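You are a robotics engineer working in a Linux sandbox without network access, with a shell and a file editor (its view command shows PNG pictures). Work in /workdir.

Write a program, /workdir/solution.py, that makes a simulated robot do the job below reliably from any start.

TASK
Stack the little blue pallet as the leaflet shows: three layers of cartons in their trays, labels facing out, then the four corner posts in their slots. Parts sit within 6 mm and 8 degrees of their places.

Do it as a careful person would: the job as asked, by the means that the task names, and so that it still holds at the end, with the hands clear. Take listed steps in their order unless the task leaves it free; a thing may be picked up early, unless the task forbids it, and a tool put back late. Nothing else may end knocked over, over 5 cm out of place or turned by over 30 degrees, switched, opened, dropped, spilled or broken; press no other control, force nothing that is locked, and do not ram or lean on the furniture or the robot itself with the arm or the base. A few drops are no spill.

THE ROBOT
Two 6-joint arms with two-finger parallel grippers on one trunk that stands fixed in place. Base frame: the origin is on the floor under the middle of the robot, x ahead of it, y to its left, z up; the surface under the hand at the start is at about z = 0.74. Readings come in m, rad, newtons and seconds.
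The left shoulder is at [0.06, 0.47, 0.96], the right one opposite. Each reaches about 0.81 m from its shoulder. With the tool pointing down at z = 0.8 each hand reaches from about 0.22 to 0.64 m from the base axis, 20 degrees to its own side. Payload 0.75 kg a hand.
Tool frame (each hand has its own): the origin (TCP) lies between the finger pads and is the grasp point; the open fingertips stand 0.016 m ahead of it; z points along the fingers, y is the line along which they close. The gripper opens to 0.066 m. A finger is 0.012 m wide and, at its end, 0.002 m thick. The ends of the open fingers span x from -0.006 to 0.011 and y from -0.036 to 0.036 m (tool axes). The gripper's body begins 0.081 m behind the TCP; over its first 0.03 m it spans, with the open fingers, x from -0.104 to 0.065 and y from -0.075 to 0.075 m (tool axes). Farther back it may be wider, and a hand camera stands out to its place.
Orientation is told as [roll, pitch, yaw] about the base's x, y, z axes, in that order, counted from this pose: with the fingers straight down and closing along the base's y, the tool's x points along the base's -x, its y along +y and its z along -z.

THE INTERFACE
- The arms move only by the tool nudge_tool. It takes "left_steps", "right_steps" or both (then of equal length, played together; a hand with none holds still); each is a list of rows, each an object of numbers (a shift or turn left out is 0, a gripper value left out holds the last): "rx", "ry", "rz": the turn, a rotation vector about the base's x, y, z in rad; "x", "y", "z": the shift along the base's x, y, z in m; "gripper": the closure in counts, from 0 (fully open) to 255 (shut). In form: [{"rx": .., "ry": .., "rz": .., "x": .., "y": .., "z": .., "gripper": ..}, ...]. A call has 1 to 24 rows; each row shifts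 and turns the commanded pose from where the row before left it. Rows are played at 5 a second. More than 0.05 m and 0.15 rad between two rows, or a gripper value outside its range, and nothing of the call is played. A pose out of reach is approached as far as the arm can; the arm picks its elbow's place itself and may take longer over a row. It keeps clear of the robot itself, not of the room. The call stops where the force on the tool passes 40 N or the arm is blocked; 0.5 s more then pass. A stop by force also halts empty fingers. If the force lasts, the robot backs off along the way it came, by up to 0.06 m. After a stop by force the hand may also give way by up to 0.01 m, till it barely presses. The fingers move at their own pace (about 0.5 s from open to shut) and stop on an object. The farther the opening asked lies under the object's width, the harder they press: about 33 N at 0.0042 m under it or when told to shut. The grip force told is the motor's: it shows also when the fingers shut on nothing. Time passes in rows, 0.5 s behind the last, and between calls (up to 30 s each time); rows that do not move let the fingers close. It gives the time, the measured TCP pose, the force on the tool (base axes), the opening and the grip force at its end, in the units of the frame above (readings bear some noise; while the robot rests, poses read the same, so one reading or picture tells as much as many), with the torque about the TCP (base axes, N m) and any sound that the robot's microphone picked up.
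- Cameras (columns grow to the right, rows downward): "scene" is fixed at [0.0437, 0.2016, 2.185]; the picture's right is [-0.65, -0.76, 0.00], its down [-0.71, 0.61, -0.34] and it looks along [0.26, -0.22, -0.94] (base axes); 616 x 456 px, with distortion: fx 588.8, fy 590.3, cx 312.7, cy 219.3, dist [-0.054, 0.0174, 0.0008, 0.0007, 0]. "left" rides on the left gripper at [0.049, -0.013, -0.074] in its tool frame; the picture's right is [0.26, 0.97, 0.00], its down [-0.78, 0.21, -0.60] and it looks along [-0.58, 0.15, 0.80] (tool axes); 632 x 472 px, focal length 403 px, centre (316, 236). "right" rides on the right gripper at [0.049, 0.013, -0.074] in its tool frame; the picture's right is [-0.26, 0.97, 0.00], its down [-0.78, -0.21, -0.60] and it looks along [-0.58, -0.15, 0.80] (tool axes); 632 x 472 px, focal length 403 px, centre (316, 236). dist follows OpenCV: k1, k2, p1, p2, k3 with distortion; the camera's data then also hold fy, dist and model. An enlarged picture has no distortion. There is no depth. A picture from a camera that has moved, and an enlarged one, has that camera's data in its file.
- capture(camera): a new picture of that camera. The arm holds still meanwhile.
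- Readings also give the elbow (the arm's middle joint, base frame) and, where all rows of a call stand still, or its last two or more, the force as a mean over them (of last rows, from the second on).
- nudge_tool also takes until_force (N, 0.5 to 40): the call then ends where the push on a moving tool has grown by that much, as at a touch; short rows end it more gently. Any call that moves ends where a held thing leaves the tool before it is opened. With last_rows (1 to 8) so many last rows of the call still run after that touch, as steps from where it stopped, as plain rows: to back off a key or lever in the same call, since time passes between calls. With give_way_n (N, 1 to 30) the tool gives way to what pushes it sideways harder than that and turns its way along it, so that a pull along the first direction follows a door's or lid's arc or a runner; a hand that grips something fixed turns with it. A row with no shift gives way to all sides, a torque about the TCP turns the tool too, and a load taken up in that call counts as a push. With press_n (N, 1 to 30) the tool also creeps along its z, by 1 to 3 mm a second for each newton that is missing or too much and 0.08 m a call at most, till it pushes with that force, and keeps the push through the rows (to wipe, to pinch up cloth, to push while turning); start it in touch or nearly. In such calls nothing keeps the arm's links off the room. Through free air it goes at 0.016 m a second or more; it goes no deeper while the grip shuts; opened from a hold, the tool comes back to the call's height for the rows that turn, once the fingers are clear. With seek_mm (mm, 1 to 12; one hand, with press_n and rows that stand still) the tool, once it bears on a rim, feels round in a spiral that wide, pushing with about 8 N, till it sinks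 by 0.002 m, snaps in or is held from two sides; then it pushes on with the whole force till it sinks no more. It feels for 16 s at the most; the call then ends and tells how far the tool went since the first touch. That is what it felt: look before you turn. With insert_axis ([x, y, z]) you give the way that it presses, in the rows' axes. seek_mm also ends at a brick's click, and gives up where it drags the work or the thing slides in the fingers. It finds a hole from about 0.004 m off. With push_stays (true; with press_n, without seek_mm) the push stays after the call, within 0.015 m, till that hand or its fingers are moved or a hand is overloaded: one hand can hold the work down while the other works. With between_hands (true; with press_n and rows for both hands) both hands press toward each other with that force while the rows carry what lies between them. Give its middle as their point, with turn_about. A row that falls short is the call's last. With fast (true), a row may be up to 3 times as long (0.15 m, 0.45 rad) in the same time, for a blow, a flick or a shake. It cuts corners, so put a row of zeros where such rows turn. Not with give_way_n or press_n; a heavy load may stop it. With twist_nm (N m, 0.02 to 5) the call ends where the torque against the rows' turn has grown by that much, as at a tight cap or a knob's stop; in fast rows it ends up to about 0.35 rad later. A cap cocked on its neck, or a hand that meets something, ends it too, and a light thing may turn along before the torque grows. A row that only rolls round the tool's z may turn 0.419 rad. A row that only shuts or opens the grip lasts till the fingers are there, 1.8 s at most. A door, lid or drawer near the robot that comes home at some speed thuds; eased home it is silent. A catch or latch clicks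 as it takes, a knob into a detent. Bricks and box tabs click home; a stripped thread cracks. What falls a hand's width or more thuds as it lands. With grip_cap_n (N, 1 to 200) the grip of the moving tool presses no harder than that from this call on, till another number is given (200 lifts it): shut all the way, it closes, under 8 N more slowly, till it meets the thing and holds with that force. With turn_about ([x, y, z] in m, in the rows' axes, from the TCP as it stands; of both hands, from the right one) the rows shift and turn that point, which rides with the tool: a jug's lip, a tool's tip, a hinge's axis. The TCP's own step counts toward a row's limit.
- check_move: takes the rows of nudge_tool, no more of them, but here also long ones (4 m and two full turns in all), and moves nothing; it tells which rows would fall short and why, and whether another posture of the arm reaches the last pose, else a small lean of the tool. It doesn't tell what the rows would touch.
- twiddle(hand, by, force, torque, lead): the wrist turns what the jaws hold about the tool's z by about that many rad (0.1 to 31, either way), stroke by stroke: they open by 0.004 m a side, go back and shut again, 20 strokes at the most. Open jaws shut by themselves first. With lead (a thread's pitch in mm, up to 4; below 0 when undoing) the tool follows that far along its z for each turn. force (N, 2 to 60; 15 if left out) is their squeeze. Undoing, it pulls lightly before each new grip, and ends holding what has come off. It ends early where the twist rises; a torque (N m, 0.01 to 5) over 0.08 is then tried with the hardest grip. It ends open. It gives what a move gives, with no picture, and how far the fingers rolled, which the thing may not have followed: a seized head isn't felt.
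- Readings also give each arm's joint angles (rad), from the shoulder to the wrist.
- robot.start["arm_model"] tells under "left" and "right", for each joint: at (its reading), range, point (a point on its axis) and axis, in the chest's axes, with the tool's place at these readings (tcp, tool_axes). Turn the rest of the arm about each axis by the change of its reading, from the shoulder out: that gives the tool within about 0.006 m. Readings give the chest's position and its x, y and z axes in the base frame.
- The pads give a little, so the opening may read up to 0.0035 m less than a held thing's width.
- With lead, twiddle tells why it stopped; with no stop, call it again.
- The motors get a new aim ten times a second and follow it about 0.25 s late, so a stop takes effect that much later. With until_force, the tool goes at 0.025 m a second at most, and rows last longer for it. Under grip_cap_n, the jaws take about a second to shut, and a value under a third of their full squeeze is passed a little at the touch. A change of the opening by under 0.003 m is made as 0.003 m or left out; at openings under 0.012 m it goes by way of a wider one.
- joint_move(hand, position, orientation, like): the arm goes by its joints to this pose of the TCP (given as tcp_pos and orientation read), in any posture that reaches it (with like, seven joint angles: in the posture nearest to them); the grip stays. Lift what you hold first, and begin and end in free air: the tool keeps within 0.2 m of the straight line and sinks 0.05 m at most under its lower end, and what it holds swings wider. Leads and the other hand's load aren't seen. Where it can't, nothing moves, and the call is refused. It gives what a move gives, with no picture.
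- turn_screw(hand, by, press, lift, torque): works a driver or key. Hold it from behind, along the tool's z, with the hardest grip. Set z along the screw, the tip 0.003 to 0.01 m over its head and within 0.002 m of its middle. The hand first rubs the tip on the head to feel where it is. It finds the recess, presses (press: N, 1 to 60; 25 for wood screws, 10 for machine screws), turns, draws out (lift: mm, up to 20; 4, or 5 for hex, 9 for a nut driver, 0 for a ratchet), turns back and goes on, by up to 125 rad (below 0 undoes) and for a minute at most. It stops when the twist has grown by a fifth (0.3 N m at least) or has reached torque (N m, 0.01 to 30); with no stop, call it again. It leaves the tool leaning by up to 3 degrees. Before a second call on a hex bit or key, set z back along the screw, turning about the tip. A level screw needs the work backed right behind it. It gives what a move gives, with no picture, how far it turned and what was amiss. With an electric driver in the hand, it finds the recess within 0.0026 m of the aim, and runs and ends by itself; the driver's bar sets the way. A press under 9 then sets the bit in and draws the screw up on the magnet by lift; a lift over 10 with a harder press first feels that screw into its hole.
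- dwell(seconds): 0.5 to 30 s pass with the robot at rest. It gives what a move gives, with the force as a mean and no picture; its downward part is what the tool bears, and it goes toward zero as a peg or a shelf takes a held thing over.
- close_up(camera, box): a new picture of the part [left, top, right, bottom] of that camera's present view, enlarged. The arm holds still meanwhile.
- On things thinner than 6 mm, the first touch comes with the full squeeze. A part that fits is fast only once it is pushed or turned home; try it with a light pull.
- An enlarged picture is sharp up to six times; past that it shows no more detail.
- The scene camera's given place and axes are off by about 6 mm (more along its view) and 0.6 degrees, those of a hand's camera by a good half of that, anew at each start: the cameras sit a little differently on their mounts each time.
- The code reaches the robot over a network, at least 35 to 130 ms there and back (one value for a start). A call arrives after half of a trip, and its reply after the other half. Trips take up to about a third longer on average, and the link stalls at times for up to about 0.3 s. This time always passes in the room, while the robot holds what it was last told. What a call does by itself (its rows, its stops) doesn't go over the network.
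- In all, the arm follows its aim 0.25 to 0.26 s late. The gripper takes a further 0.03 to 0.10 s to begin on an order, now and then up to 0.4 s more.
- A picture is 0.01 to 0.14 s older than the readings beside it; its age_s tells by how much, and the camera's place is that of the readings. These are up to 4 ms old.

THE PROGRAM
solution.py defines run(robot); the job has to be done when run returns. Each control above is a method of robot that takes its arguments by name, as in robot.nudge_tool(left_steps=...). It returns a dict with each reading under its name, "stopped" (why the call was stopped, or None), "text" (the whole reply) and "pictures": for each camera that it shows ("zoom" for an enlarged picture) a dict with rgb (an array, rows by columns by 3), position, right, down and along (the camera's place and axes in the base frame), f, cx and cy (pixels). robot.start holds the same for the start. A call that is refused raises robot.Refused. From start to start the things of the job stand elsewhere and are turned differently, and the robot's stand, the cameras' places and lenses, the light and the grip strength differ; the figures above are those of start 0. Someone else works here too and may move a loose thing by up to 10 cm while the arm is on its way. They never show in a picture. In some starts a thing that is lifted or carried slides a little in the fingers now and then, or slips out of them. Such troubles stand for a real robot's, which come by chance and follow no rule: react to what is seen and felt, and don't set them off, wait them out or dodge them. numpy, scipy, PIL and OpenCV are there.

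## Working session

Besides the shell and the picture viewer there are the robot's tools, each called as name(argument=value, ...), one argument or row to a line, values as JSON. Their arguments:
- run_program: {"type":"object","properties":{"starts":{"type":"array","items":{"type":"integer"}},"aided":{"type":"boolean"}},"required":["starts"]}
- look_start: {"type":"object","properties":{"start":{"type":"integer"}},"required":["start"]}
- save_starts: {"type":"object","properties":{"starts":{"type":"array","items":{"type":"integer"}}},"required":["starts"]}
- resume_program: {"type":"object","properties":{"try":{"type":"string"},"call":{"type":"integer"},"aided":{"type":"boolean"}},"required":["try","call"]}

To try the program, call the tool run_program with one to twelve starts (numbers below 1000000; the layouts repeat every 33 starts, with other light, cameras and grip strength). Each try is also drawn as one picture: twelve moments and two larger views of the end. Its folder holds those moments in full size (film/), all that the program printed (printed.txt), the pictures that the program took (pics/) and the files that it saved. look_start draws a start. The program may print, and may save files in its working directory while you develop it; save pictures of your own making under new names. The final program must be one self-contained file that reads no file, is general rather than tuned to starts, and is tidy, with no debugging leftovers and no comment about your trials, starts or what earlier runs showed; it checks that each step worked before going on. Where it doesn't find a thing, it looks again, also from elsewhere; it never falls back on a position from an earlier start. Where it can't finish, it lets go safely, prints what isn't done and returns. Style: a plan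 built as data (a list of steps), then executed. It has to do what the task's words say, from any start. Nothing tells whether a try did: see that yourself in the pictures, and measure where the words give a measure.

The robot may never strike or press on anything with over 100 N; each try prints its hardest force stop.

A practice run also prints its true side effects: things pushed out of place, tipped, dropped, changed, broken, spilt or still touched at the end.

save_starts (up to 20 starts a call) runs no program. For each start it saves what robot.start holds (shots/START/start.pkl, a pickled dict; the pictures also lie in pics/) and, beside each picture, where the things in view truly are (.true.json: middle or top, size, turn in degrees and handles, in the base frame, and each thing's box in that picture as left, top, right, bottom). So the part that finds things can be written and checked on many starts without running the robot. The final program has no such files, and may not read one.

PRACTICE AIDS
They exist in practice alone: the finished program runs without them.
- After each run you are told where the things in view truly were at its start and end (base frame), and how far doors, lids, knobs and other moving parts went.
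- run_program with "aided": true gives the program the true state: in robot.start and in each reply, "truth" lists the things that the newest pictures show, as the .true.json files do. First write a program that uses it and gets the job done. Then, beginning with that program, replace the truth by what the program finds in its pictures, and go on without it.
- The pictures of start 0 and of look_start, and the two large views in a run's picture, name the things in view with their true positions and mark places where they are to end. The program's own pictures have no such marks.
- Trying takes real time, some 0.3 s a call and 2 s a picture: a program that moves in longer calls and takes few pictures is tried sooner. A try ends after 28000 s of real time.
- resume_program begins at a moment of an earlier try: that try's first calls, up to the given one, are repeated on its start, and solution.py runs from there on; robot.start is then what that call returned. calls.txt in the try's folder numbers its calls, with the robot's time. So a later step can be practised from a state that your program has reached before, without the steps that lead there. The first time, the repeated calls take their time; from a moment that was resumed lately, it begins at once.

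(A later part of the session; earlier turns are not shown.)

```bash
cd /workdir; cat src/05_arm.py; sed -n 1,200p src/06_cell.py
```

```text
# ---------------------------------------------------------------- moving a soft arm

SAG = np.array([[0, -0.2, -0.5, 0, -0.1, 0], [0, -0.11, 0, 0, 0, 0]]) * DEG
FRICTION = np.array([[0.13, 0.35, 0.42, 0.13, 0.12, 0.14], [0, 0.06, 0, 0, 0, 0]]) * DEG
ROW_SHIFT, ROW_TURN, CALL_ROWS = 0.049, 0.148, 24
BRISK, CAREFUL, GENTLE = 0.044, 0.018, 0.007
PARKED = np.array([-0.68, -0.27, 1.81, 0, 1.61, 0])
DRAWN_IN = np.array([0.7, -1.0, 2.4, 0, 1.4, 0])
RISES = np.array([[0, -1, 0, 0, 0.8, 0], [0, -1, 0, 0, 0, 0], [0, -1, 0.8, 0, 0.2, 0]])


class Arm(Node):
    """An arm: its node holds the offsets between the joints' readings and their true angles.

    Its parent is the true place of the shoulder; the camera's mount and what it holds are its children.
    """

    def __init__(self, belief, robot, hand):
        self.robot, self.hand, self.offsets = robot, hand, np.zeros(6)
        shoulder = Node(belief, None, SHOULDERS[hand], doubt(5, 3, 0.35, 0.2))
        super().__init__(belief, shoulder, None, np.full(6, 2.2 * DEG))
        self.mount = Node(belief, self, camera_mount(hand), doubt(4, 4, 0.4, 0.4))
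        self.camera = Node(belief, self.mount, shift(), doubt(0.15, 0.15, 0.03, 0.03))
        self.read(robot.start)
        self.aim, self.adrift = tool_pose(hand, self.reading), True
        self.extra_lag = np.zeros((2, 6))
        self.held = self.grasp = self.mat_tint = None

    def joints(self):
        return self.reading + self.offsets

    def frames(self, joints):
        return link_frames(self.hand, joints, self.parent.local)

    def pose(self):
        return self.frames(self.joints())[-1]

    def own_twists(self):
        return np.array([adjoint(frame)[:, 3 + axis] * (HANDS[self.hand] if axis == Z else 1)
                         for frame, (axis, _) in zip(self.frames(self.joints()), JOINTS)]).T

    def correct(self, step):
        self.offsets = self.offsets + step

    def solve(self, tools, reach=REACH):
        """True joint angles for tool poses, and which of the poses can be reached."""
        joints, span = solve_joints(self.hand, SHOULDERS[self.hand] @ inverse(self.parent.local) @ tools)
        return joints, (span < reach) & ((joints > JOINT_LOW) & (joints < JOINT_HIGH)).all(-1)

    def reach(self, *tools):
        """True joint angles for the first of some tool poses that is within reach."""
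        joints, reached = self.solve(np.array(tools), FULL_STRETCH)
        if not reached.any():
            raise Setback(f"a pose is out of the {self.hand} arm's reach")
        return joints[reached.argmax()]

    def balls(self, joints, opening, load=None):
        """Centres and radii of balls that cover the arm and a load, given as points in the tool frame."""
        frames = self.frames(joints)
        points = np.vstack([*finger_points(opening)] + ([] if load is None else [load]))
        hand = np.vstack([np.c_[points, np.zeros(len(points))], hand_balls(self.hand)])
        link = grid((0,), (0,), np.linspace(0, 0.3, 7))
        centres = [carry(frames[-1], hand[:, :3]), carry(frames[1], link), carry(frames[2], link)]
        return np.concatenate(centres, -2), np.r_[hand[:, 3], np.full(2 * len(link), 0.042)]

    def load(self):
        return None if self.held is None else carry(self.held.local, OUTLINES[self.held.kind])

    def read(self, reply):
        rotation = Rotation.from_euler("xyz", reply[self.hand + "_orientation"]).as_matrix()
        self.reading = solve_joints(self.hand, compose(rotation, reply[self.hand + "_tcp_pos"]) @ DOWN)[0]
        self.opening = reply[self.hand + "_finger_gap"]

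    def lag(self, reading, direction):
        """How far the motors' aim must lead the joints, for directions of travel from -1 to 1."""
        frames, shoulder = link_frames(self.hand, reading), SHOULDERS[self.hand]
        torque = 8 * apart(frames[2], shoulder) + 12 * apart(frames[3], shoulder)
        terms = np.stack([np.ones_like(torque), torque], -1)
        learned = (self.extra_lag[0] * (1 - direction) + self.extra_lag[1] * (1 + direction)) / 2
        return terms @ SAG + terms @ FRICTION * direction + learned

    def play(self, aims, opening=None):
        rows = []
        for aim in aims:
            move = aim[:3, 3] - self.aim[:3, 3]
            spin = Rotation.from_matrix(aim[:3, :3] @ self.aim[:3, :3].T).as_rotvec()
            parts = int(max(norm(move) / ROW_SHIFT, norm(spin) / ROW_TURN)) + 1
            values = np.round(np.r_[move, spin] / parts, 9).tolist()
            rows += [dict(zip(("x", "y", "z", "rx", "ry", "rz"), values)) for _ in range(parts)]
            self.aim = aim
        if opening is not None:
            rows = rows or [{}]
            rows[0]["gripper"] = 255 if opening == 0 else float(np.clip((66.2 - opening / MM) / 0.26, 0, 255))
        calls = -(-len(rows) // CALL_ROWS)
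        for part in np.array_split(np.array(rows), calls):
            reply = self.robot.nudge_tool(**{self.hand + "_steps": list(part)})
            self.read(reply)
            if reply["stopped"]:
                self.aim, self.adrift = tool_pose(self.hand, self.reading), True
                raise Setback(f"the {self.hand} arm was stopped: {reply['stopped']}")

    def grip(self, opening):
        self.play([], opening)

    def follow(self, waypoints, pace=BRISK, opening=None, free=True):
        """Goes through true joint angles, leading each joint by its lag, and relaxes at the end."""
        if self.adrift:
            self.anchor()
        corners = np.vstack([self.reading, np.reshape(waypoints, (-1, 6)) - self.offsets])
        fine = np.vstack([np.linspace(a, b, 8, endpoint=False) for a, b in zip(corners, corners[1:])] + [corners[-1]])
        tools = tool_pose(self.hand, fine)
        turns = Rotation.from_matrix(tools[1:, :3, :3] @ tools[:-1, :3, :3].transpose(0, 2, 1)).magnitude()
        effort = np.maximum(norm(np.diff(tools[:, :3, 3], axis=0), axis=1), turns * ROW_SHIFT / ROW_TURN) / pace
        progress = np.r_[0, np.cumsum(effort + 1e-9)]
        speeds = [0.6] + [1] * int(np.ceil(progress[-1] - 1.3)) + [0.5, 0.2] if progress[-1] > 0.5 else [1]
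        marks = np.cumsum(speeds) / np.sum(speeds) * progress[-1]
        path = np.array([np.interp(marks, progress, joint) for joint in fine.T]).T
        directions = [np.zeros(6)]
        for move in np.diff(np.vstack([self.reading, path]), axis=0):
            directions.append(np.clip(directions[-1] + move / (0.08 * DEG), -1, 1))
        last = directions[-1]
        path, directions = np.vstack([path, path[-1], path[-1]]), np.array(directions[1:] + [last, 0 * last])
        self.play(tool_pose(self.hand, path + self.lag(path, directions)), opening)
        self.adrift |= free and norm((tools[-1] - tool_pose(self.hand, self.reading))[:3, 3]) > 0.012
        if free and not self.adrift:
            short = np.clip(path[-1] - self.reading, -0.7 * DEG, 0.7 * DEG)
            self.extra_lag = np.clip(self.extra_lag + 0.3 * short * [last < -0.99, last > 0.99], -2 * DEG, 2 * DEG)

    def anchor(self):
        """Makes the commanded pose known again, without moving the arm."""
        reading = self.reading + self.lag(self.reading, 0)
        self.aim = tool_pose(self.hand, reading)
        angles = Rotation.from_matrix((self.aim @ DOWN)[:3, :3]).as_euler("xyz")
        try:
            self.read(self.robot.joint_move(hand=self.hand, position=self.aim[:3, 3].tolist(),
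                                            orientation=angles.tolist(), like=np.insert(reading, 2, 0).tolist()))
            self.adrift = False
        except self.robot.Refused:
            self.aim = tool_pose(self.hand, self.reading)

    def glide(self, tools, pace=CAREFUL, opening=None, free=True):
        """Goes in straight lines through tool poses."""
        corners = [self.pose(), *np.reshape(tools, (-1, 4, 4))]
        for tool in corners[1:]:
            self.reach(tool)
        line = np.concatenate([between(a, b, 3) for a, b in zip(corners, corners[1:])])
        self.follow(self.solve(line)[0], pace, opening, free)

    def rise(self, height):
        """Goes straight up or, at full stretch, up about the shoulder."""
        joints, reached = self.solve(shift(z=height) @ self.pose(), FULL_STRETCH)
        self.follow(joints if reached else self.joints() + RISES[0] * height / 0.5, CAREFUL)

    def miss(self, tool, points):
        return norm(carry(self.pose(), points) - carry(tool, points), axis=1).max()

    def settle(self, tool, tolerance, points=FINGERTIP[None], tries=4):
        """Corrects the pose until points of the tool frame are within a tolerance of their places."""
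        for _ in range(tries):
            if self.miss(tool, points) < tolerance:
                break
            self.glide(tool)
        return self.miss(tool, points)

    def photograph(self, box=None):
        if box is None:
            picture = self.robot.capture(camera=self.hand)["pictures"][self.hand]
        else:
            picture = self.robot.close_up(camera=self.hand, box=box)["pictures"]["zoom"]
        rotation = (camera_pose(picture) @ inverse(camera_mount(self.hand)))[:3, :3]
        self.reading = solve_joints(self.hand, compose(rotation, tool_pose(self.hand, self.reading)[:3, 3]))[0]
        self.loosen(np.full(6, 0.02 * DEG))
        self.camera.attach(self.mount, shift(), doubt(0.15, 0.15, 0.03, 0.03))
        view = View(picture, self.camera)
        for finger in finger_points(self.opening):
            view.hide_hull(carry(self.pose(), finger), 10)
        self.mat_tint = view.mat_tint() if self.mat_tint is None else self.mat_tint
        view.classify(self.mat_tint)
        return view


# ---------------------------------------------------------------- the cell: what is where, and how to get there

ON_TABLE = doubt(2, 0.3, 0.15, 2)
ANYWHERE = doubt(60, 0.3, 0.15, 20)
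DISTURBED = doubt(4, 0.3, 0.3, 4)
SWING = np.array([3, 3, 3, 5, 5, 0]) * DEG


def post_seat(corner, inset, floor):
    return turn(Z, corner * QUARTER) @ shift(inset * MM, inset * MM, floor * MM)


def around(body, radius=0.14):
    return [(middle - radius, middle + radius) for middle in body.centre()[:2]]


def slanted_sides(arm, pose):
    """Directions from which an arm can see a thing across its corners, the easiest first."""
    toward = (SHOULDERS[arm.hand] - pose)[:3, 3]
    bearing = np.arctan2(toward[Y], toward[X])
    bearing -= wrap(bearing - heading(pose) - QUARTER / 2, QUARTER)
    return [(turn(Z, bearing + quarters * QUARTER) @ turn(Y, slant))[:3, Z]
            for quarters, slant in ((0, 0.6), (1, 0.55), (-1, 0.55), (0, 0.2))]


class Cell:
    """The arms, the cameras and the parts, with the means to look at them and travel among them."""

    def __init__(self, robot):
        self.robot, self.belief = robot, Belief()
        self.arms = {hand: Arm(self.belief, robot, hand) for hand in HANDS}
        self.scene_picture, self.mat_tint = robot.start["pictures"]["scene"], None
        self.overhead = Node(self.belief, None, camera_pose(self.scene_picture), doubt(7, 14, 0.7, 0.7))
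        self.bodies = [Body(self.belief, kind, None, shift(), ANYWHERE)
                       for kind, count in INVENTORY.items() for _ in range(count)]
        for body in self.bodies:
            body.lost = True
        self.pallet, self.leaflet, self.rack = self.bodies[:3]
        self.bodies += [Body(self.belief, "post", self.rack, post_seat(corner, 41, RACK_FLOOR), doubt(1.2, 0.5, 1, 4))
                        for corner in range(4)]

    def present(self, without=()):
        return [body for body in self.bodies if body not in without and not any(b.lost for b in body.column())]

    def missing(self):
        return [body for body in self.bodies if body.lost]

    def astray(self):
        """What has fallen or has turned up in a new place, from the top down."""
        loose = [body for body in self.present() if body.kind in STANCES and body.parent is None]
        return sorted((body for body in loose if body.strayed or body.stance()), key=lambda body: -body.centre()[Z])

    def load(self):
        """What is on the pallet, from the top down."""
        load = [body for body in self.present([self.pallet]) if self.pallet in body.column()]
        return sorted(load, key=lambda body: -body.pose()[Z, 3])

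    def bears(self, body):
        return any(other.parent is body for other in self.bodies)

    def top_layer(self):
        """The uppermost tray and its cartons."""
        trays = [body for body in self.load() if body.kind == "tray"][:1]
        return trays + [body for body in self.load() if body.parent in trays]

    def buried(self, body):
        """Whether a body lies under a tray, where it moves only with the pallet."""
        return body.kind != "post" and body in self.load() and body not in self.top_layer()

    def lose(self, body):
        """Gives up the place of a body and, unless it is the pallet or the rack, of what rests on it."""
        for other in self.bodies:
            if other.parent is body and body.kind in STANCES:
                self.lose(other)
        body.attach(None, flattened(body.pose()), ANYWHERE)
        body.lost, body.strayed, body.colour, body.label = True, True, 0.0, 0.0

    def scene(self, without=()):
        return [(body.shape, body.pose()) for body in self.present(without)]

    def obstacles(self, without=(), extra=()):
        """What the arms must keep clear of. What is lost from sight may still be where it last was."""
        bodies = [body for body in self.bodies if body not in without and not body.in_hand()]
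        return Obstacles([(body.shape, body.pose()) for body in bodies] + list(extra))

    # Seeing

    def match(self, view, body, guess=None, max_reach=60):
        spread = self.belief.spread(view.camera, body) + np.diag(doubt(0.2, 0.2, 0.15, 0.15) ** 2)
        return view.match(body.shape, body.pose(), spread, self.scene([body]), guess, max_reach)

    def accept(self, view, body, match):
        seen = inverse(view.camera.pose()) @ match.pose
        if match.surprise > 30:
            surprise = np.abs(twist_of(inverse(body.pose()) @ match.pose))
            body.loosen(surprise * (1 if body.stance() else [1, 1, 0.3, 0.3, 0.3, 1]), shift())
        temper = inverse(np.eye(6) + match.information @ np.diag(doubt(0.12, 0.15, 0.12, 0.08) ** 2))
        self.belief.update(view.camera, body, seen, temper @ match.information, temper @ match.pull)
        body.lost, body.misses = False, 0

    def vacancy(self, view, body, pose):
        return view.vacancy(body.shape, pose, self.scene([body]))

    def measure(self, view, body, guess=None, max_reach=60, least_share=0.55, least_length=0.04):
        """Corrects the estimate by one body; False if it is plainly not there, None if that can't be told."""
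        match = self.match(view, body, guess, max_reach)
        if match is None or match.surprise > 12 and self.buried(body):
            return None
        if self.vacancy(view, body, match.pose) > 0.15:
            return False
        pinned = match.support > 0.2 or body.in_hand() and body.kind != "post"
        if match.share > least_share and match.length > least_length and pinned:
            self.accept(view, body, match)
            return True
        return False if match.length > 0.1 and match.share < 0.45 else None

    def guesses(self, view, kind, area, ignored=(), least=0.68):
        """Rough poses of things of a kind on the table that no known body accounts for."""
        scene = self.scene(ignored)
        others, top = Obstacles(scene, furniture=False), SHAPES[kind].probes[0][2]
        return [guess for guess in view.detect(kind, area, least)
                if others.clearance(carry(guess, grid((0,), (0,), (0.003,)))) > 0.012
                and view.in_sight(np.vstack([carry(guess @ turn(Z, yaw), top) for yaw in (0, np.pi)]), scene).mean() > 0.3]

    def reconsider(self, view, body, **demands):
        """Tries whether a body has been pushed a little. The estimate changes only if the picture bears it out."""
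        covariance = self.belief.covariance.copy()
        for depth, part in enumerate(body.column()):
            if part is body or not self.buried(part):
                part.loosen(DISTURBED * 0.6 ** depth)
        if self.measure(view, body, max_reach=90, **demands):
            return True
        self.belief.covariance = covariance
        return False

    def confirm(self, view, body):
        """Measures a body that matters now, allowing for a poorly known camera or a small push."""
        if self.measure(view, body, max_reach=90):
            return True
        if body.parent is None and body.shape.probes and not body.stance():
            guesses = self.guesses(view, body.kind, around(body, 0.07), [body], 0.5)
            if guesses and self.measure(view, body, body.nearest_twin(guesses[0])):
                return True
        return self.reconsider(view, body, least_share=0.7 if body.kind == "post" else 0.55)

    def review(self, view):
        """Measures what shows of the pallet and its load, allowing for a push; returns the parts found."""
        found = []
        for body in filter(view.frames, [self.pallet, *self.load()]):
            outcome = self.measure(view, body, max_reach=50)
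            if outcome is False and (body is self.pallet or not self.bears(body) and not self.buried(body)):
                outcome = self.reconsider(view, body, least_share=0.72, least_length=0.1)
            found += [body] * bool(outcome)
        return found

    def remeasure(self, view, done=()):
        """Measures everything else that the picture shows, and reads the labels in it."""
        eye, measured = view.camera.pose()[:3, 3], list(done)
        for body in sorted(self.present(done), key=lambda b: (b is not self.pallet, norm(b.centre() - eye))):
            if view.frames(body) and not body.in_hand():
                outcome = self.measure(view, body, max_reach=16)
                measured += [body] * bool(outcome)
                if outcome is False and body.parent is None:
                    body.misses += body.kind in ("tray", *CARTONS)
                    if body.misses > 1 or self.vacancy(view, body, body.pose()) > 0.25:
                        self.lose(body)
        for body in measured:
            self.read(view, body)

    def read(self, view, body):
        """Gathers the evidence about a carton. One that proves to be of the other colour has to be found anew."""
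        if body.kind in CARTONS:
            label, upside = view.label_evidence(body.pose(), self.scene())
            body.label, body.upside = body.label + label, body.upside + upside
            body.colour += view.colour_evidence(body.kind, body.pose(), self.scene())
            if body.upside <= -SURE and body.parent is None:
                body.turn_over()
            if body.colour <= -SURE / 2 and body.parent is None:
                self.lose(body)

    def study(self, view, done=()):
        self.remeasure(view, done)
        self.discover(view)

    def discover(self, view):
        """Looks for whatever is lost."""
        for kind in INVENTORY:
            lost = [body for body in self.missing() if body.kind == kind]
            least = 0.5 if kind == "pallet" and self.bears(self.pallet) else 0.68
            for guess in self.guesses(view, kind, MAT, least=least) if lost else []:
                body = min(lost, key=lambda b: apart(b.pose(), guess), default=None)
                if body is not None and self.adopt(view, body, guess):
                    lost.remove(body)

    def adopt(self, view, body, guess):
        """Tries a rough pose for a lost body and keeps it if the edges agree."""
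        last, best = body.pose(), None
        quarters = (0, 1) if body is self.pallet and not self.bears(body) else (0,)
```

```bash
cd /workdir; sed -n 201,430p src/06_cell.py
```

```text
        guesses = [body.nearest_twin(guess) @ turn(Z, k * QUARTER) for k in quarters]
        body.lost = False
        for guess in guesses:
            body.attach(None, guess, ANYWHERE)
            match = self.match(view, body, guess, 90)
            if match and match.support > 0.2 and match.length > 0.04 and match.share > (best.share if best else 0.62):
                best = match
        body.attach(None, last if best is None else flattened(best.pose), ANYWHERE)
        if best is None:
            body.lost = True
        else:
            self.accept(view, body, best)
            self.read(view, body)
        return not body.lost

    def overhead_view(self, area):
        whole = View(self.scene_picture, self.overhead)
        pixels = whole.project(grid(*area, (TABLE, TABLE + 0.1)))[0]
        box = np.r_[np.clip(pixels.min(0), 0, whole.size - 40), np.clip(pixels.max(0), 40, whole.size)]
        view = View(self.robot.close_up(camera="scene", box=box.astype(int).tolist())["pictures"]["zoom"], self.overhead)
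        for arm in self.arms.values():
            centres, radii = arm.balls(arm.joints(), arm.opening)
            view.hide_balls(centres, radii + 0.018)
        self.mat_tint = view.mat_tint() if self.mat_tint is None else self.mat_tint
        view.classify(self.mat_tint)
        return view

    def look(self, arm, body=None):
        """Takes a picture with a hand's camera; tells whether a body is where it was thought to be."""
        view = arm.photograph()
        found = body is not None and self.confirm(view, body)
        self.study(view, [body] * found)
        return found and not body.lost

    # Travelling

    def clearance(self, arm, joints, obstacles):
        return obstacles.clearance(*arm.balls(joints, arm.opening, arm.load()))

    def route(self, arm, goal):
        """The lowest way, straight in the joints but for a rise at either end, that keeps clear of everything."""
        obstacles, start = self.obstacles(), arm.joints()
        here, there = self.clearance(arm, np.array([start, goal]), obstacles)
        wanted = min(0.025, 0.8 * here, 0.8 * there)
        ends = []
        for end in (start, goal):
            ends.append([(0, end, 1.0)])
            for lift, (k, rise) in itertools.product((0.1, 0.2, 0.35, 0.55), enumerate(RISES)):
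                via = np.clip(end + lift * rise, JOINT_LOW, JOINT_HIGH)
                room = self.clearance(arm, np.linspace(end, via, 7), obstacles).min()
                ends[-1] += [(lift + 0.15 * k, via, room - wanted)] * int(room > wanted)
        best = -np.inf, None
        for first, last in sorted(itertools.product(*ends), key=lambda pair: pair[0][0] + pair[1][0])[:120]:
            room = self.clearance(arm, np.linspace(first[1], last[1], 30), obstacles)
            margin = min(room.min() - wanted, room[4:-4].min() - min(0.025, 2 * wanted))
            best = max(best, (margin, [first[1], last[1], goal]), key=lambda pair: pair[0])
            if margin >= 0:
                break
        if best[0] + wanted < min(0.002, wanted - 0.002) or there < -0.002:
            raise Setback(f"the {arm.hand} arm finds no clear way")
        return best[1]

    def disengage(self, arm):
        """Edges away from whatever the hand or its load is close to, in a straight line or by a swing of the joints."""
        obstacles, parts = self.obstacles(), np.linspace(0.1, 1, 7)
        if self.clearance(arm, arm.joints(), obstacles) > (0.007 if arm.held is None else 0.013):
            return
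        steps = grid((0, -1, 1), (0, -1, 1), (1, 0))
        steps = 0.035 * steps[steps.any(1)] / norm(steps[steps.any(1)], axis=1, keepdims=True)
        lines, reached = arm.solve(shift(*steps.T[..., None] * parts) @ arm.pose(), FULL_STRETCH)
        swings = arm.joints() + grid(*[(0, -1, 1)] * 5, (0,))[:, None] * parts[:, None] * SWING
        swings = swings[((swings > JOINT_LOW) & (swings < JOINT_HIGH))[:, -1].all(1) & ~reached.all()]
        ways = np.concatenate([lines[reached.all(1)], swings])
        if len(ways):
            room = np.minimum(self.clearance(arm, ways, obstacles), 0.016)
            merit = room.mean(1) + 2 * room.min(1) + 0.05 * tool_pose(arm.hand, ways[:, -1])[:, Z, 3]
            arm.follow(ways[merit.argmax()], CAREFUL)

    def travel(self, arm, goal, opening=None):
        for other in self.arms.values():
            if other is not arm:
                self.park(other)
        for _ in range(2):
            self.disengage(arm)
            arm.follow(self.route(arm, goal), BRISK, opening)
            if not arm.adrift:
                break

    def park(self, arm, posture=PARKED):
        if np.abs(arm.joints() - posture).max() > 0.15:
            self.disengage(arm)
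            arm.follow(self.route(arm, posture))

    def park_both(self, posture=PARKED):
        for arm in self.arms.values():
            self.park(arm, posture)

    def viewpoint(self, arm, point, distance, sides, subject):
        """Joint angles from which a point shows between the fingers, if possible from one of some directions."""
        sight = np.array([-0.4, -0.11 * HANDS[arm.hand], 0.91])
        tools = np.array([fingers_at((0, 0, 0), *angles) for angles in
                          grid(np.arange(0, 360, 20), (-40, -20, 0, 20, 40), (-25, 0, 25)) * DEG])
        lines = tools[:, :3, :3] @ sight
        tools[:, :3, 3] = point - distance * lines - tools[:, :3, :3] @ arm.mount.local[:3, 3]
        joints, reached = arm.solve(tools)
        astray = np.arccos(np.clip((-lines @ np.transpose([(0, 0, 1)] if sides is None else sides)).max(1), -1, 1))
        cost = astray + 0.2 * np.abs(joints - arm.joints()).max(1) + 0.3 * np.arccos(np.clip(-tools[:, 2, 2], -1, 1))
        obstacles = self.obstacles()
        scene = self.scene([arm.held, *(body for body in self.bodies if subject in body.column())])
        for k in [k for k in np.argsort(cost) if reached[k]]:
            free = cast(point - distance * lines[k], lines[k][None], scene)[0][0] > distance - 0.045
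            if free and self.clearance(arm, joints[k], obstacles) > 0.035:
                return joints[k]
        return None

    def face(self, arm, point, distance, sides=None, subject=None):
        """Brings a hand's camera to look at a point, which may lie within a subject; tells whether there was a way."""
        for stretch in (1, 1.3, 1.7, 2.2):
            joints = self.viewpoint(arm, point, distance * stretch, sides, subject)
            if joints is not None:
                self.travel(arm, joints, None if arm.held else WIDE_OPEN)
                return True
        return False

    def inspect(self, arm, body, distance=0.24, sides=None):
        return self.face(arm, body.centre(), distance, sides, body.column()[-1]) and self.look(arm, body)

    def nearer_arm(self, body):
        return self.arms["left" if body.centre()[Y] > 0 else "right"]

    # Taking stock

    def glance(self):
        self.study(self.overhead_view(((0.22, 1.0), (-0.66, 0.66))))

    def survey_from_above(self):
        for posture in (PARKED, DRAWN_IN):
            self.park_both(posture)
            self.glance()
            for middle in (0, -0.38, 0.38):
                self.study(self.overhead_view(((0.24, 0.84), (middle - 0.3, middle + 0.3))))
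            if not self.missing():
                break

    def sweep(self):
        """Looks over the whole mat with the hands' cameras for as long as something is lost."""
        for distance, y, x in grid((0.4, 0.28), (-0.08, -0.3, -0.52, 0.1, 0.3, 0.5), (0.38, 0.62)):
            arm = self.arms["left" if y > 0 else "right"]
            if self.missing() and self.face(arm, np.array([x, y, TABLE]), distance):
                self.look(arm)

    def track_down(self, body):
        """Looks from above and from three sides for a part that may have tumbled."""
        views, kind = [], body.kind

        def use(view):
            self.remeasure(view, self.review(view))
            view.freeze()
            views.append(view)
            found = rough_poses(views, kind, self.scene(), body.pose())
            return found, carry(found[0], OUTLINES[kind]).mean(0) if found else body.centre()

        self.park_both(DRAWN_IN)
        roughs, middle = use(self.overhead_view(around(body, 0.3)))
        arm = self.arms["left" if middle[Y] > 0 else "right"]
        for side in slanted_sides(arm, upright(*middle[:2], RANDOM.uniform(0, QUARTER)))[:3]:
            if self.face(arm, middle, 0.33, [side], self.pallet):
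                roughs, middle = use(arm.photograph())
        share, pose = traced_pose(views, kind, self.scene(), roughs)
        if share > 0.55:
            body.attach(None, pose, ON_TABLE)
            if body.stance() == len(STANCES[kind]):
                body.loosen(0.4 * vagueness(kind), shift(*OUTLINES[kind].mean(0)))
            body.lost, body.upside = False, 0.0
            if not any(self.inspect(arm, body, distance) for distance in (0.22, 0.3) if not body.lost):
                self.lose(body)

    def search(self):
        """Looks for what is lost: near its last place, from above, in any attitude, and then all over."""
        for body in self.missing():
            arm = self.nearer_arm(body)
            if body.lost and body.strayed and self.face(arm, np.r_[body.centre()[:2], TABLE + 0.02], 0.33):
                self.look(arm)
        if self.missing():
            self.survey_from_above()
        for body in self.missing():
            if body.lost and body.strayed and body.kind in STANCES:
                self.track_down(body)
        self.sweep()
        for body in self.bodies:
            body.searches = (body.searches + 1) * body.lost

    def calibrate(self, arm):
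        """Learns an arm's errors from several views of the pallet and of the larger things on its side."""
        marks = [body for body in self.present() if body.kind in ("pallet", "tray", "rack")
                 and (body is self.pallet or self.nearer_arm(body) is arm)]
        marks.sort(key=lambda body: body is self.rack)
        if not any(self.inspect(arm, body, 0.38) for body in marks):
            return False
        for k, body in enumerate(marks + marks[:1]):
            bearing = (2.2 * k + 1.6) * HANDS[arm.hand]
            self.inspect(arm, body, 0.28, [(0.5 * np.cos(bearing), 0.5 * np.sin(bearing), 0.87)])
        return True

    def survey_stack(self, arm):
        """Looks at the stack aslant until the pallet and the top layer have been seen; what never shows is lost."""
        wanted, seen, views = [self.pallet, *self.top_layer()], [], 0
        middle = np.mean([body.centre() for body in wanted], 0) * 0.7 + self.pallet.centre() * 0.3
        for side in slanted_sides(arm, self.pallet.pose()):
            if set(wanted) - set(seen) and self.face(arm, middle, middle[Z] - TABLE + 0.23, [side], self.pallet):
                view = arm.photograph()
                found = self.review(view)
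                self.study(view, found)
                seen, views = seen + found, views + 1
        gone = set(wanted) - {part for body in seen for part in body.column()} if views > 1 else ()
        for body in [body for body in gone if body.parent not in gone]:
            self.lose(body)

    def read_label(self, carton):
        for distance, up in ((0.22, 0.7), (0.3, 0.8), (0.2, 0.55)):
            if carton.is_read() or carton.lost:
                break
            ways = (1, -1) if abs(carton.label) < SURE else (np.sign(carton.label),)
            sides = np.outer(ways, np.sqrt(1 - up ** 2) * carton.pose()[:3, Y]) + [0, 0, up]
            self.inspect(self.nearer_arm(carton), carton, distance, sides / norm(sides, axis=1, keepdims=True))
        return carton.is_read()
```

```bash
cd /workdir; cat src/07_planner.py
```

```text
# ---------------------------------------------------------------- choosing hand, grasp and place

Grasp = namedtuple("Grasp", "tool square width opening cost rough press", defaults=[0.0])
Handling = namedtuple("Handling", "grasps hover")
Move = namedtuple("Move", "cost arm body grasp target")
Stroke = namedtuple("Stroke", "cost arm body tools opening")
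STAND_OFF = shift(z=-0.055)
DRAG_PRESS, TIPPING_LEVER = 12 * MM, 28 * MM
AWAY_FROM_EDGE = 0.4


def finger_room(kind, tool, opening):
    """How far each open finger stays from a part while the hand comes in to a pose in the part's frame."""
    fingers = finger_points(opening, np.arange(15.5, -60, -2.5), 4)
    way = carry((tool @ shift(z=-np.linspace(0, 0.03, 4)))[:, None], fingers)
    return Obstacles([(SHAPES[kind], shift())], furniture=False).clearance(way).min(0)


def carton_grasps():
    """Across the width or the height. Rough ones only serve to fetch a far carton or to right a fallen one."""
    grasps, middle = [], shift(z=CARTON_HEIGHT / 2 * MM)
    for quarters, yaw, along, tilt in grid(range(4), (0, 180), (0, -8, 8, -16, 16, -25, 25),
                                           (0, -12, 12, -24, 24, -36, 36, -50, 50)):
        if quarters and (abs(along) not in (0, 25) or abs(tilt) not in (0, 24, 50)):
            continue
        roll, width = middle @ turn(X, quarters * QUARTER) @ inverse(middle), (40 if quarters % 2 else 44) * MM
        point, cost = np.array([along, 0, 19 + abs(tilt) / 25]) * MM, abs(along) / 25 + (tilt / 24) ** 2
        square = roll @ fingers_at(point, yaw * DEG, tilt * DEG)
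        grasps.append(Grasp(square, square, width, 57 * MM, cost, quarters > 0))
        if tilt in (0, 24, 36, 50) and abs(along) in (0, 25):
            for twist, skew in grid((0, -14, 14, -26, 26), (0, -12, 12, -22, 22))[1:]:
                tool = roll @ fingers_at(point, (yaw + twist) * DEG, tilt * DEG, skew * DEG)
                tool = tool @ shift(y=-np.subtract(*finger_room("brown", tool, WIDE_OPEN)) / 2)
                room = finger_room("brown", tool, WIDE_OPEN).min()
                awkward = 4 + (twist / 14) ** 2 + (skew / 10) ** 2 + 15 * MM / max(room, MM)
                grasps += [Grasp(tool, square, width, WIDE_OPEN, cost + awkward, True)] * int(room > 2.5 * MM)
    return grasps


def tray_grasps():
    grasps = []
    for side, yaw, along, tilt in grid(range(4), (0, 180), (0, -25, 25, -48, 48), (0, -12, 12, -24, 24, -36, 36, -48, 48)):
        point = np.array([along, 69.25, 6.5 + 5 * np.sin(abs(tilt) * DEG)]) * MM
        tool = turn(Z, side * QUARTER) @ fingers_at(point, yaw * DEG, tilt * DEG)
        grasps.append(Grasp(tool, tool, 2.5 * MM, 20 * MM, abs(along) / 30 + (tilt / 24) ** 2, False))
    return [grasp for grasp in grasps if finger_room("tray", grasp.tool, grasp.opening).min() > 1 * MM]


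def post_grasps():
    """By the top of either leg or, for a post that lies on its edges, across both. Rough ones do not insert it."""
    grasps, other_leg, other_finger = [], np.eye(4)[[1, 0, 2, 3]], np.diag([1, -1, 1, 1])

    def leaning(point, tilt, blind):
        return fingers_at(point * MM, 0, tilt * DEG) if blind else fingers_at(point * MM, np.pi, -tilt * DEG)

    for blind, tilt in grid((0, 1), (-44, -34, -24, -12, 0, 6, 12, 18, 24, 32, 40, 48, 60, 75, 90)):
        backward, depth = max(-tilt, 0), -11.5 if tilt > 45 else -13.5 - 2.5 * blind
        first = leaning(np.array([depth - backward / 4.5, -1.5, POST_LENGTH - 12 + backward / 15]), tilt, blind)
        for tool in (first, other_leg @ first @ other_finger):
            grasps.append(Grasp(tool, tool, 3 * MM, 15 * MM, min(((tilt - 11) / 10) ** 2, 3 + abs(tilt) / 8),
                                bool(blind or not 0 <= tilt <= 24)))
    for blind, tilt in grid((0, 1), (50, 62, 76, 90)):
        tool = turn(Z, 225 * DEG) @ leaning(np.array([14.7 - 5 * np.cos(tilt * DEG), 0, POST_LENGTH - 16]), tilt, blind)
        grasps.append(Grasp(tool, tool, 31 * MM, 46 * MM, 10 + tilt / 8, True, 6 * MM))
    return [grasp for grasp in grasps if finger_room("post", grasp.tool, grasp.opening).min() > 0]


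HANDLING = {"tray": Handling(tray_grasps(), 40 * MM), "post": Handling(post_grasps(), 33 * MM),
            **dict.fromkeys(CARTONS, Handling(carton_grasps(), 52 * MM))}


def present_grasp(body):
    tool = inverse(body.local)
    return body.parent.grasp._replace(tool=tool, square=tool)


def suits(grasp, stance):
    """Whether the hand is steep enough, or high enough above the table, to set a part down in a stance."""
    tool = stance @ grasp.square
    return lean(tool @ DOWN) < (100 if tool[Z, 3] > 0.12 else 60) * DEG


class Planner:
    """Finds moves: a hand and a grasp that suit both where a part is and where it is to go."""

    def __init__(self, cell):
        self.cell, self.builder = cell, cell.arms["right"]
        self.way, self.failures, self.cleared = [], [], []

    def costs(self, arm, body, pose, grasps, extra=(), slack=0.0):
        """How awkward each grasp is with the body at a pose: infinite if out of reach or obstructed."""
        tools = pose @ np.array([grasp.tool for grasp in grasps])
        lifted = shift(z=HANDLING[body.kind].hover * np.array([[0], [0.3], [1]])) @ tools
        joints, reached = arm.solve(np.concatenate([lifted, [tools @ STAND_OFF]]), REACH + slack)
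        costs = np.full(len(grasps), np.inf)
        obstacles = self.cell.obstacles([body], extra)
        for opening in {grasp.opening for grasp in grasps}:
            chosen = np.nonzero(reached.all(0) & [grasp.opening == opening for grasp in grasps])[0]
            if len(chosen):
                centres, radii = arm.balls(joints[:, chosen], opening)
                room = obstacles.clearance(centres, radii + 0.006 * (radii > 0), 0.02).min(0)
                stretch = np.clip(1 - joints[:, chosen, 2].min(0) / 0.8, 0, 1)
                awkward = 2 * np.exp(-np.maximum(room, 0) / 0.004) + 2 * stretch
                costs[chosen] = np.where(room > 1.5 * MM - slack / 2, awkward, np.inf)
        for failure in self.failures:
            costs += 1.5 * (norm((tools - failure)[:, :3] * [0.05, 0.05, 0.05, 1], axis=(1, 2)) < 0.014)
        return costs

    @contextlib.contextmanager
    def trying(self, move):
        """If a move meets a setback, others are preferred to it from then on."""
        tools = [move.body.pose() @ move.grasp.tool, move.target @ move.grasp.square]
        try:
            yield
        except Setback:
            self.failures += tools
            raise

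    def allows(self, arm, body, pose, grasp, slack=0.005):
        """Whether a grasp that was chosen before is still just about possible."""
        return np.isfinite(self.costs(arm, body, pose, [grasp], slack=slack)[0])

    def pick_ups(self, arm, body, rough):
        """The grasps by which an arm can take a body where it is, with their costs, best first."""
        grasps = [grasp for grasp in HANDLING[body.kind].grasps if rough or not grasp.rough]
        costs = self.costs(arm, body, body.pose(), grasps) + [grasp.cost for grasp in grasps]
        return [(costs[k], grasps[k]) for k in np.argsort(costs) if np.isfinite(costs[k])]

    def direct(self, body, targets):
        """The building arm's best move straight to one of some equivalent poses, or None."""
        pick_ups, moves = self.pick_ups(self.builder, body, False), []
        for target in targets if pick_ups and not body.stance() else []:
            costs = self.costs(self.builder, body, target, [grasp for _, grasp in pick_ups])
            costs += [cost for cost, _ in pick_ups]
            moves.append(Move(costs.min(), self.builder, body, pick_ups[costs.argmin()][1], target))
        return cheapest(moves)

    def reserved(self):
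        """What the pallet will sweep on its way to the working place, and the stack that will stand there."""
        return [(SHAPES["pallet"], pose) for pose in self.way] + [(TOWER, (self.way or [self.cell.pallet.pose()])[-1])]

    def free_spots(self, body, stance, keep_clear):
        """Poses on the table with room round them, and their costs: low where the building arm reaches well."""
        yaws = np.arange(0, 360, 30) * DEG
        spots = upright(*grid(np.arange(0.305, 0.68, 0.025), np.arange(-0.58, 0.56, 0.025), yaws).T)
        outline = carry(stance, OUTLINES[body.kind])
        points = carry(spots, outline[outline[:, Z] < MM] + [0, 0, 0.01])
        taken = Obstacles(self.cell.scene([body]) + self.reserved() + list(keep_clear), furniture=False)
        wanted = 0.1 if body.kind == "post" else 0.04
        room = taken.clearance(points, limit=wanted)
        beyond = np.abs(apart(spots, SHOULDERS[self.builder.hand]) - 0.43) - 0.12
        cost = 25 * np.maximum(beyond, 0) + 2 * apart(spots, body.pose()) + 40 * (wanted - room)
        cost += 12 * np.maximum(AWAY_FROM_EDGE - spots[:, X, 3], 0)
        usable = (room > 0.018) & (points[..., X].min(1) > MAT[X][0] + 0.008) & (apart(spots, body.pose()) > 0.02)
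        return spots[usable] @ stance, cost[usable]

    def stop_over(self, body, targets=(), keep_clear=()):
        """The best move to a free spot, in the best stance that can be had, or None. With targets, the spot must
        be a better start for them."""
        if body.in_hand():
            options, ranks = {body.parent: [(0, present_grasp(body))]}, STANCES[body.kind]
        else:
            options = {arm: self.pick_ups(arm, body, True) for arm in self.cell.arms.values()}
            ranks = STANCES[body.kind][:body.stance() + 1]
        return first(cheapest(move for stance in rank for arm, pick_ups in options.items()
                              for move in self.moves_to(arm, body, pick_ups, stance, targets, keep_clear))
                     for rank in ranks)

    def moves_to(self, arm, body, pick_ups, stance, targets, keep_clear):
        """Some good moves of one arm that leave a body on the table in a stance."""
        pick_ups = [(cost, grasp) for cost, grasp in pick_ups if suits(grasp, stance)][:6]
        if not pick_ups:
            return
        squares = [grasp._replace(tool=grasp.square) for _, grasp in pick_ups]
        spots, costs = self.free_spots(body, stance, keep_clear)
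        tools = raised(spots[:, None] @ np.array([square.tool for square in squares]), HANDLING[body.kind].hover)
        reached = arm.solve(tools, REACH - 0.004)[1].any(1)
        outlook, found = self.outlook(body, targets, stance_of(body.kind, raised(stance, TABLE))[0]), 0
        limit = max(10, outlook(body.pose()) - 0.5) if targets else np.inf
        for k in [k for k in np.argsort(costs) if reached[k]][:150]:
            there = self.costs(arm, body, spots[k], squares) + [cost for cost, _ in pick_ups]
            onward = outlook(spots[k]) if np.isfinite(there.min()) else np.inf
            if onward < limit:
                yield Move(there.min() + costs[k] + onward, arm, body, pick_ups[there.argmin()][1], spots[k])
                found += 1 if onward < 10 else 0.15
            if found >= 6:
                break

    def righting(self, body):
        """The best move that brings a fallen body nearer to standing upright or at least into the open, or None.
        Either end of a post may be its top."""
        def rank(move):
            return (np.inf,) if move is None else (stance_of(body.kind, move.target)[0], move.cost)

        move = self.stop_over(body)
        if body.kind == "post":
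            body.turn_over()
            move = min(move, other := self.stop_over(body), key=rank)
            if move is not other:
                body.turn_over()
        if rank(move)[0] < body.stance():
            return move
        self.cleared += [body] * (move is not None)
        return move if self.cleared.count(body) < 3 else None

    def outlook(self, body, targets, rank):
        """A function that tells how hard it is to take a body on from a spot, where its stance has some rank:
        under 10 if the builder can do it, 20 if no arm can. Without targets the stack may have grown by then."""
        grasps = [grasp for grasp in HANDLING[body.kind].grasps if grasp.tool is grasp.square and (
            any(suits(grasp, stance) for stance in STANCES[body.kind][rank - 1]) if rank else not grasp.rough)]
        own, tower = np.array([grasp.cost for grasp in grasps]), [] if targets else self.reserved()[-1:]
        arrival = own + np.min([self.costs(self.builder, body, target, grasps) for target in targets] or [0], 0)

        def onward(spot):
            alone = (self.costs(self.builder, body, spot, grasps, tower, -0.005) + arrival).min()
            if np.isfinite(alone):
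                return min(alone, 9)
            helped = (self.costs(self.cell.arms["left"], body, spot, grasps, tower, -0.005) + own).min()
            return 10 + min(helped, 9) if np.isfinite(helped) else 20

        return onward

    def within_grasp(self, body):
        return any(self.pick_ups(arm, body, True) for arm in self.cell.arms.values())

    def meeting_place(self):
        """The place clear of the stack and the fixtures that both hands reach best."""
        spots = upright(*grid(np.arange(0.33, 0.6, 0.02), np.arange(-0.3, 0.3, 0.02), (0,)).T)
        fixtures = [(body.shape, body.pose()) for body in (self.cell.rack, self.cell.leaflet)]
        room = Obstacles(self.reserved() + fixtures, furniture=False).clearance(spots[:, None, :3, 3], limit=0.09)
        return spots[np.argmin(np.maximum(*(apart(spots, shoulder) for shoulder in SHOULDERS.values())) - 5 * room)]

    def make_room(self, body):
        """The best move that clears the hand's way to a body or, if that is free, a place to hand it over; or None."""
        if self.within_grasp(body):
            lane = [self.meeting_place()]
        else:
            toward = (SHOULDERS[self.cell.nearer_arm(body).hand] - body.pose())[:2, 3]
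            lane = [shift(*distance * toward / norm(toward)) @ flattened(body.pose()) for distance in (0.08, 0, 0.16)]
        stay = [other for other in self.cell.load() if not body.stance() or self.cell.bears(other) or self.cell.buried(other)]
        near = [other for other in self.cell.present([body, *stay])
                if other.kind in HANDLING and apart(other.pose(), lane[0]) < 0.17]
        near.sort(key=lambda other: (self.cleared.count(other), apart(other.pose(), lane[0]) - 0.5 * other.centre()[Z]))
        move = first(self.stop_over(other, keep_clear=[(TOWER, pose) for pose in lane]) for other in near)
        self.cleared += [move.body] if move else []
        return move

    def footprint_gaps(self, shape, way, bodies):
        """Seen from above, how near a shape comes to each of some bodies on a way."""
        swept = Obstacles([(shape, pose) for pose in way], furniture=False)
        outlines = (carry(body.pose(), OUTLINES[body.kind]) * [1, 1, 0] + [0, 0, TABLE + 0.01] for body in bodies)
        return np.array([swept.clearance(points, limit=0.1) for points in outlines])

    def blockers(self, way):
        """The loose things that the pallet would come near on a way, or None if a fixture is among them."""
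        bodies = [body for body in self.cell.present([self.cell.pallet]) if body.parent is None]
        passing, final = (self.footprint_gaps(SHAPES["pallet"], poses, bodies) for poses in (way, way[-1:]))
        fixed = np.array([body.kind in ("rack", "leaflet") for body in bodies])
        near = np.where(fixed, (passing < 0.012) | (final < 0.06), (passing < 0.008) | (final < 0.018))
        return None if (near & fixed).any() else list(itertools.compress(bodies, near))

    def choose_way(self):
        """Picks a working place well within the building arm's reach, and the way there."""
        start, shoulder, options = self.cell.pallet.pose(), SHOULDERS[self.builder.hand], []
        x0, y0, yaw = start[X, 3], start[Y, 3], heading(start)
        for x, y in grid(np.arange(0.355, 0.54, 0.015), np.arange(-0.3, 0, 0.015)):
            goal = upright(x, y, yaw)
            radius, front = apart(goal, shoulder), carry(goal, OUTLINES["pallet"])[:, X].min()
            if not 0.43 < radius < 0.54 or front < MAT[X][0] + 0.005:
                continue
            cramped = max(0.0, 0.09 - self.footprint_gaps(SHAPES["pallet"], [goal], [self.cell.rack])[0])
            for via in (goal, upright(x, y0, yaw), upright(x0, y, yaw)):
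                way = [*between(start, via, 4), *between(via, goal, 4)]
                near = self.blockers(way)
                if near is not None:
                    cost = len(near) + sum(body.kind == "tray" for body in near) + 0.5 * (via is not goal)
                    cost += 6 * (apart(start, via) + apart(via, goal)) + 150 * cramped + 12 * max(0, AWAY_FROM_EDGE - x)
                    options.append((cost + 30 * max(0, radius - 0.475) + 150 * max(0, radius - 0.5), way))
        if not options:
            raise GiveUp("there is no room for the pallet within reach")
        self.way = min(options, key=lambda option: option[0])[1]

    def stroke(self, body, goal):
        """The best way to draw a body to a goal with the finger pads pressed on its top, or None."""
        start, obstacles = body.pose(), self.cell.obstacles([body])
        travel, top = (goal - start)[:3, 3], body.centre() * [1, 1, 2] - [0, 0, TABLE]
        ahead = travel / norm(travel)
        if body is self.cell.pallet:
            spots, opening = np.outer((0.03, 0.01, 0.045, 0.06), ahead), 0.05
        else:
            axes = np.array([start[:3, X], np.cross((0, 0, 1), start[:3, X])])
            spots, way = grid((0, -15, 15, -28, 28), (0, -8, 8, -14, 14)) * MM, axes @ ahead
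            steady = (body.shape.high[0, :2] - spots * np.sign(way) > TIPPING_LEVER * np.abs(way)).all(1)
            spots, opening = spots[steady] @ axes, 0.0
        along = shift(*np.outer(travel + 0.008 * ahead, np.linspace(0, 1, 5)))
        angles = grid(np.arange(0, 36, 5), (0, -10, 10, -20, 20, -30, 30, -45, 45)) * DEG
        costs = (20 * norm(spots - spots[0], axis=1)[:, None] + np.abs(angles).sum(1)).ravel()
        strokes = []
        for arm in self.cell.arms.values():
            outward = top - SHOULDERS[arm.hand][:3, 3]
            hands = [fingers_at(top + [0, 0, 0.005 * np.sin(tilt)], np.arctan2(outward[Y], outward[X]) + turned, tilt)
                     for tilt, turned in angles]
            tools = along @ (shift(*spots.T)[:, None] @ np.array(hands)).reshape(-1, 1, 4, 4)
            joints, reached = arm.solve(np.concatenate([tools, raised(tools[:, :1], 0.04)], 1))
            usable = reached.all(1) & arm.solve(raised(tools, -DRAG_PRESS))[1].all(1)
            total = costs + 3 * np.clip(1 - joints[..., 2].min(1) / 0.8, 0, 1) + (arm is not self.builder)
            for k in [k for k in np.argsort(total) if usable[k]][:120]:
                if obstacles.clearance(*arm.balls(joints[k], opening)).min() > 0.009:
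                    strokes.append(Stroke(total[k], arm, body, tools[k], opening))
                    break
        return cheapest(strokes)

    def draw_in(self, carton):
        """The best stroke that brings a lying carton that no hand can take to a better place, or None."""
        if carton.kind not in CARTONS or carton.parent or carton.stance() not in (0, 2) or self.within_grasp(carton):
            return None
        start, others = carton.pose(), [body for body in self.cell.present([carton]) if body.parent is None]
        room = np.minimum(0.006, 0.8 * self.footprint_gaps(carton.shape, [start], others))
        plain = [grasp for grasp in HANDLING[carton.kind].grasps
                 if grasp.tool is grasp.square and grasp.rough == bool(carton.stance())]
        options = []
        for length, bearing in grid((0.04, 0.07, 0.1, 0.14), np.arange(0, 360, 20) * DEG):
            goal = shift(length * np.cos(bearing), length * np.sin(bearing)) @ start
            far, was = (min(apart(pose, shoulder) for shoulder in SHOULDERS.values()) for pose in (goal, start))
            if far < was + 0.01 and (self.footprint_gaps(carton.shape, between(start, goal, 5), others) > room).all():
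                taking = min((self.costs(arm, carton, goal, plain, slack=-0.008) + [grasp.cost for grasp in plain]).min()
                             for arm in self.cell.arms.values())
                if np.isfinite(taking) or far < was - 0.02:
                    options.append((min(taking, 15) + 40 * (far - was) + 20 * length, goal))
        return first(self.stroke(carton, goal) for _, goal in sorted(options, key=lambda option: option[0]))


def cheapest(moves):
    return min((move for move in moves if move is not None and np.isfinite(move.cost)),
               key=lambda move: move.cost, default=None)


def first(options):
    return next((option for option in options if option is not None), None)


def first_move(moves):
    move = first(moves)
    if move is None:
        raise Setback("no hand can take the part")
    return move
```

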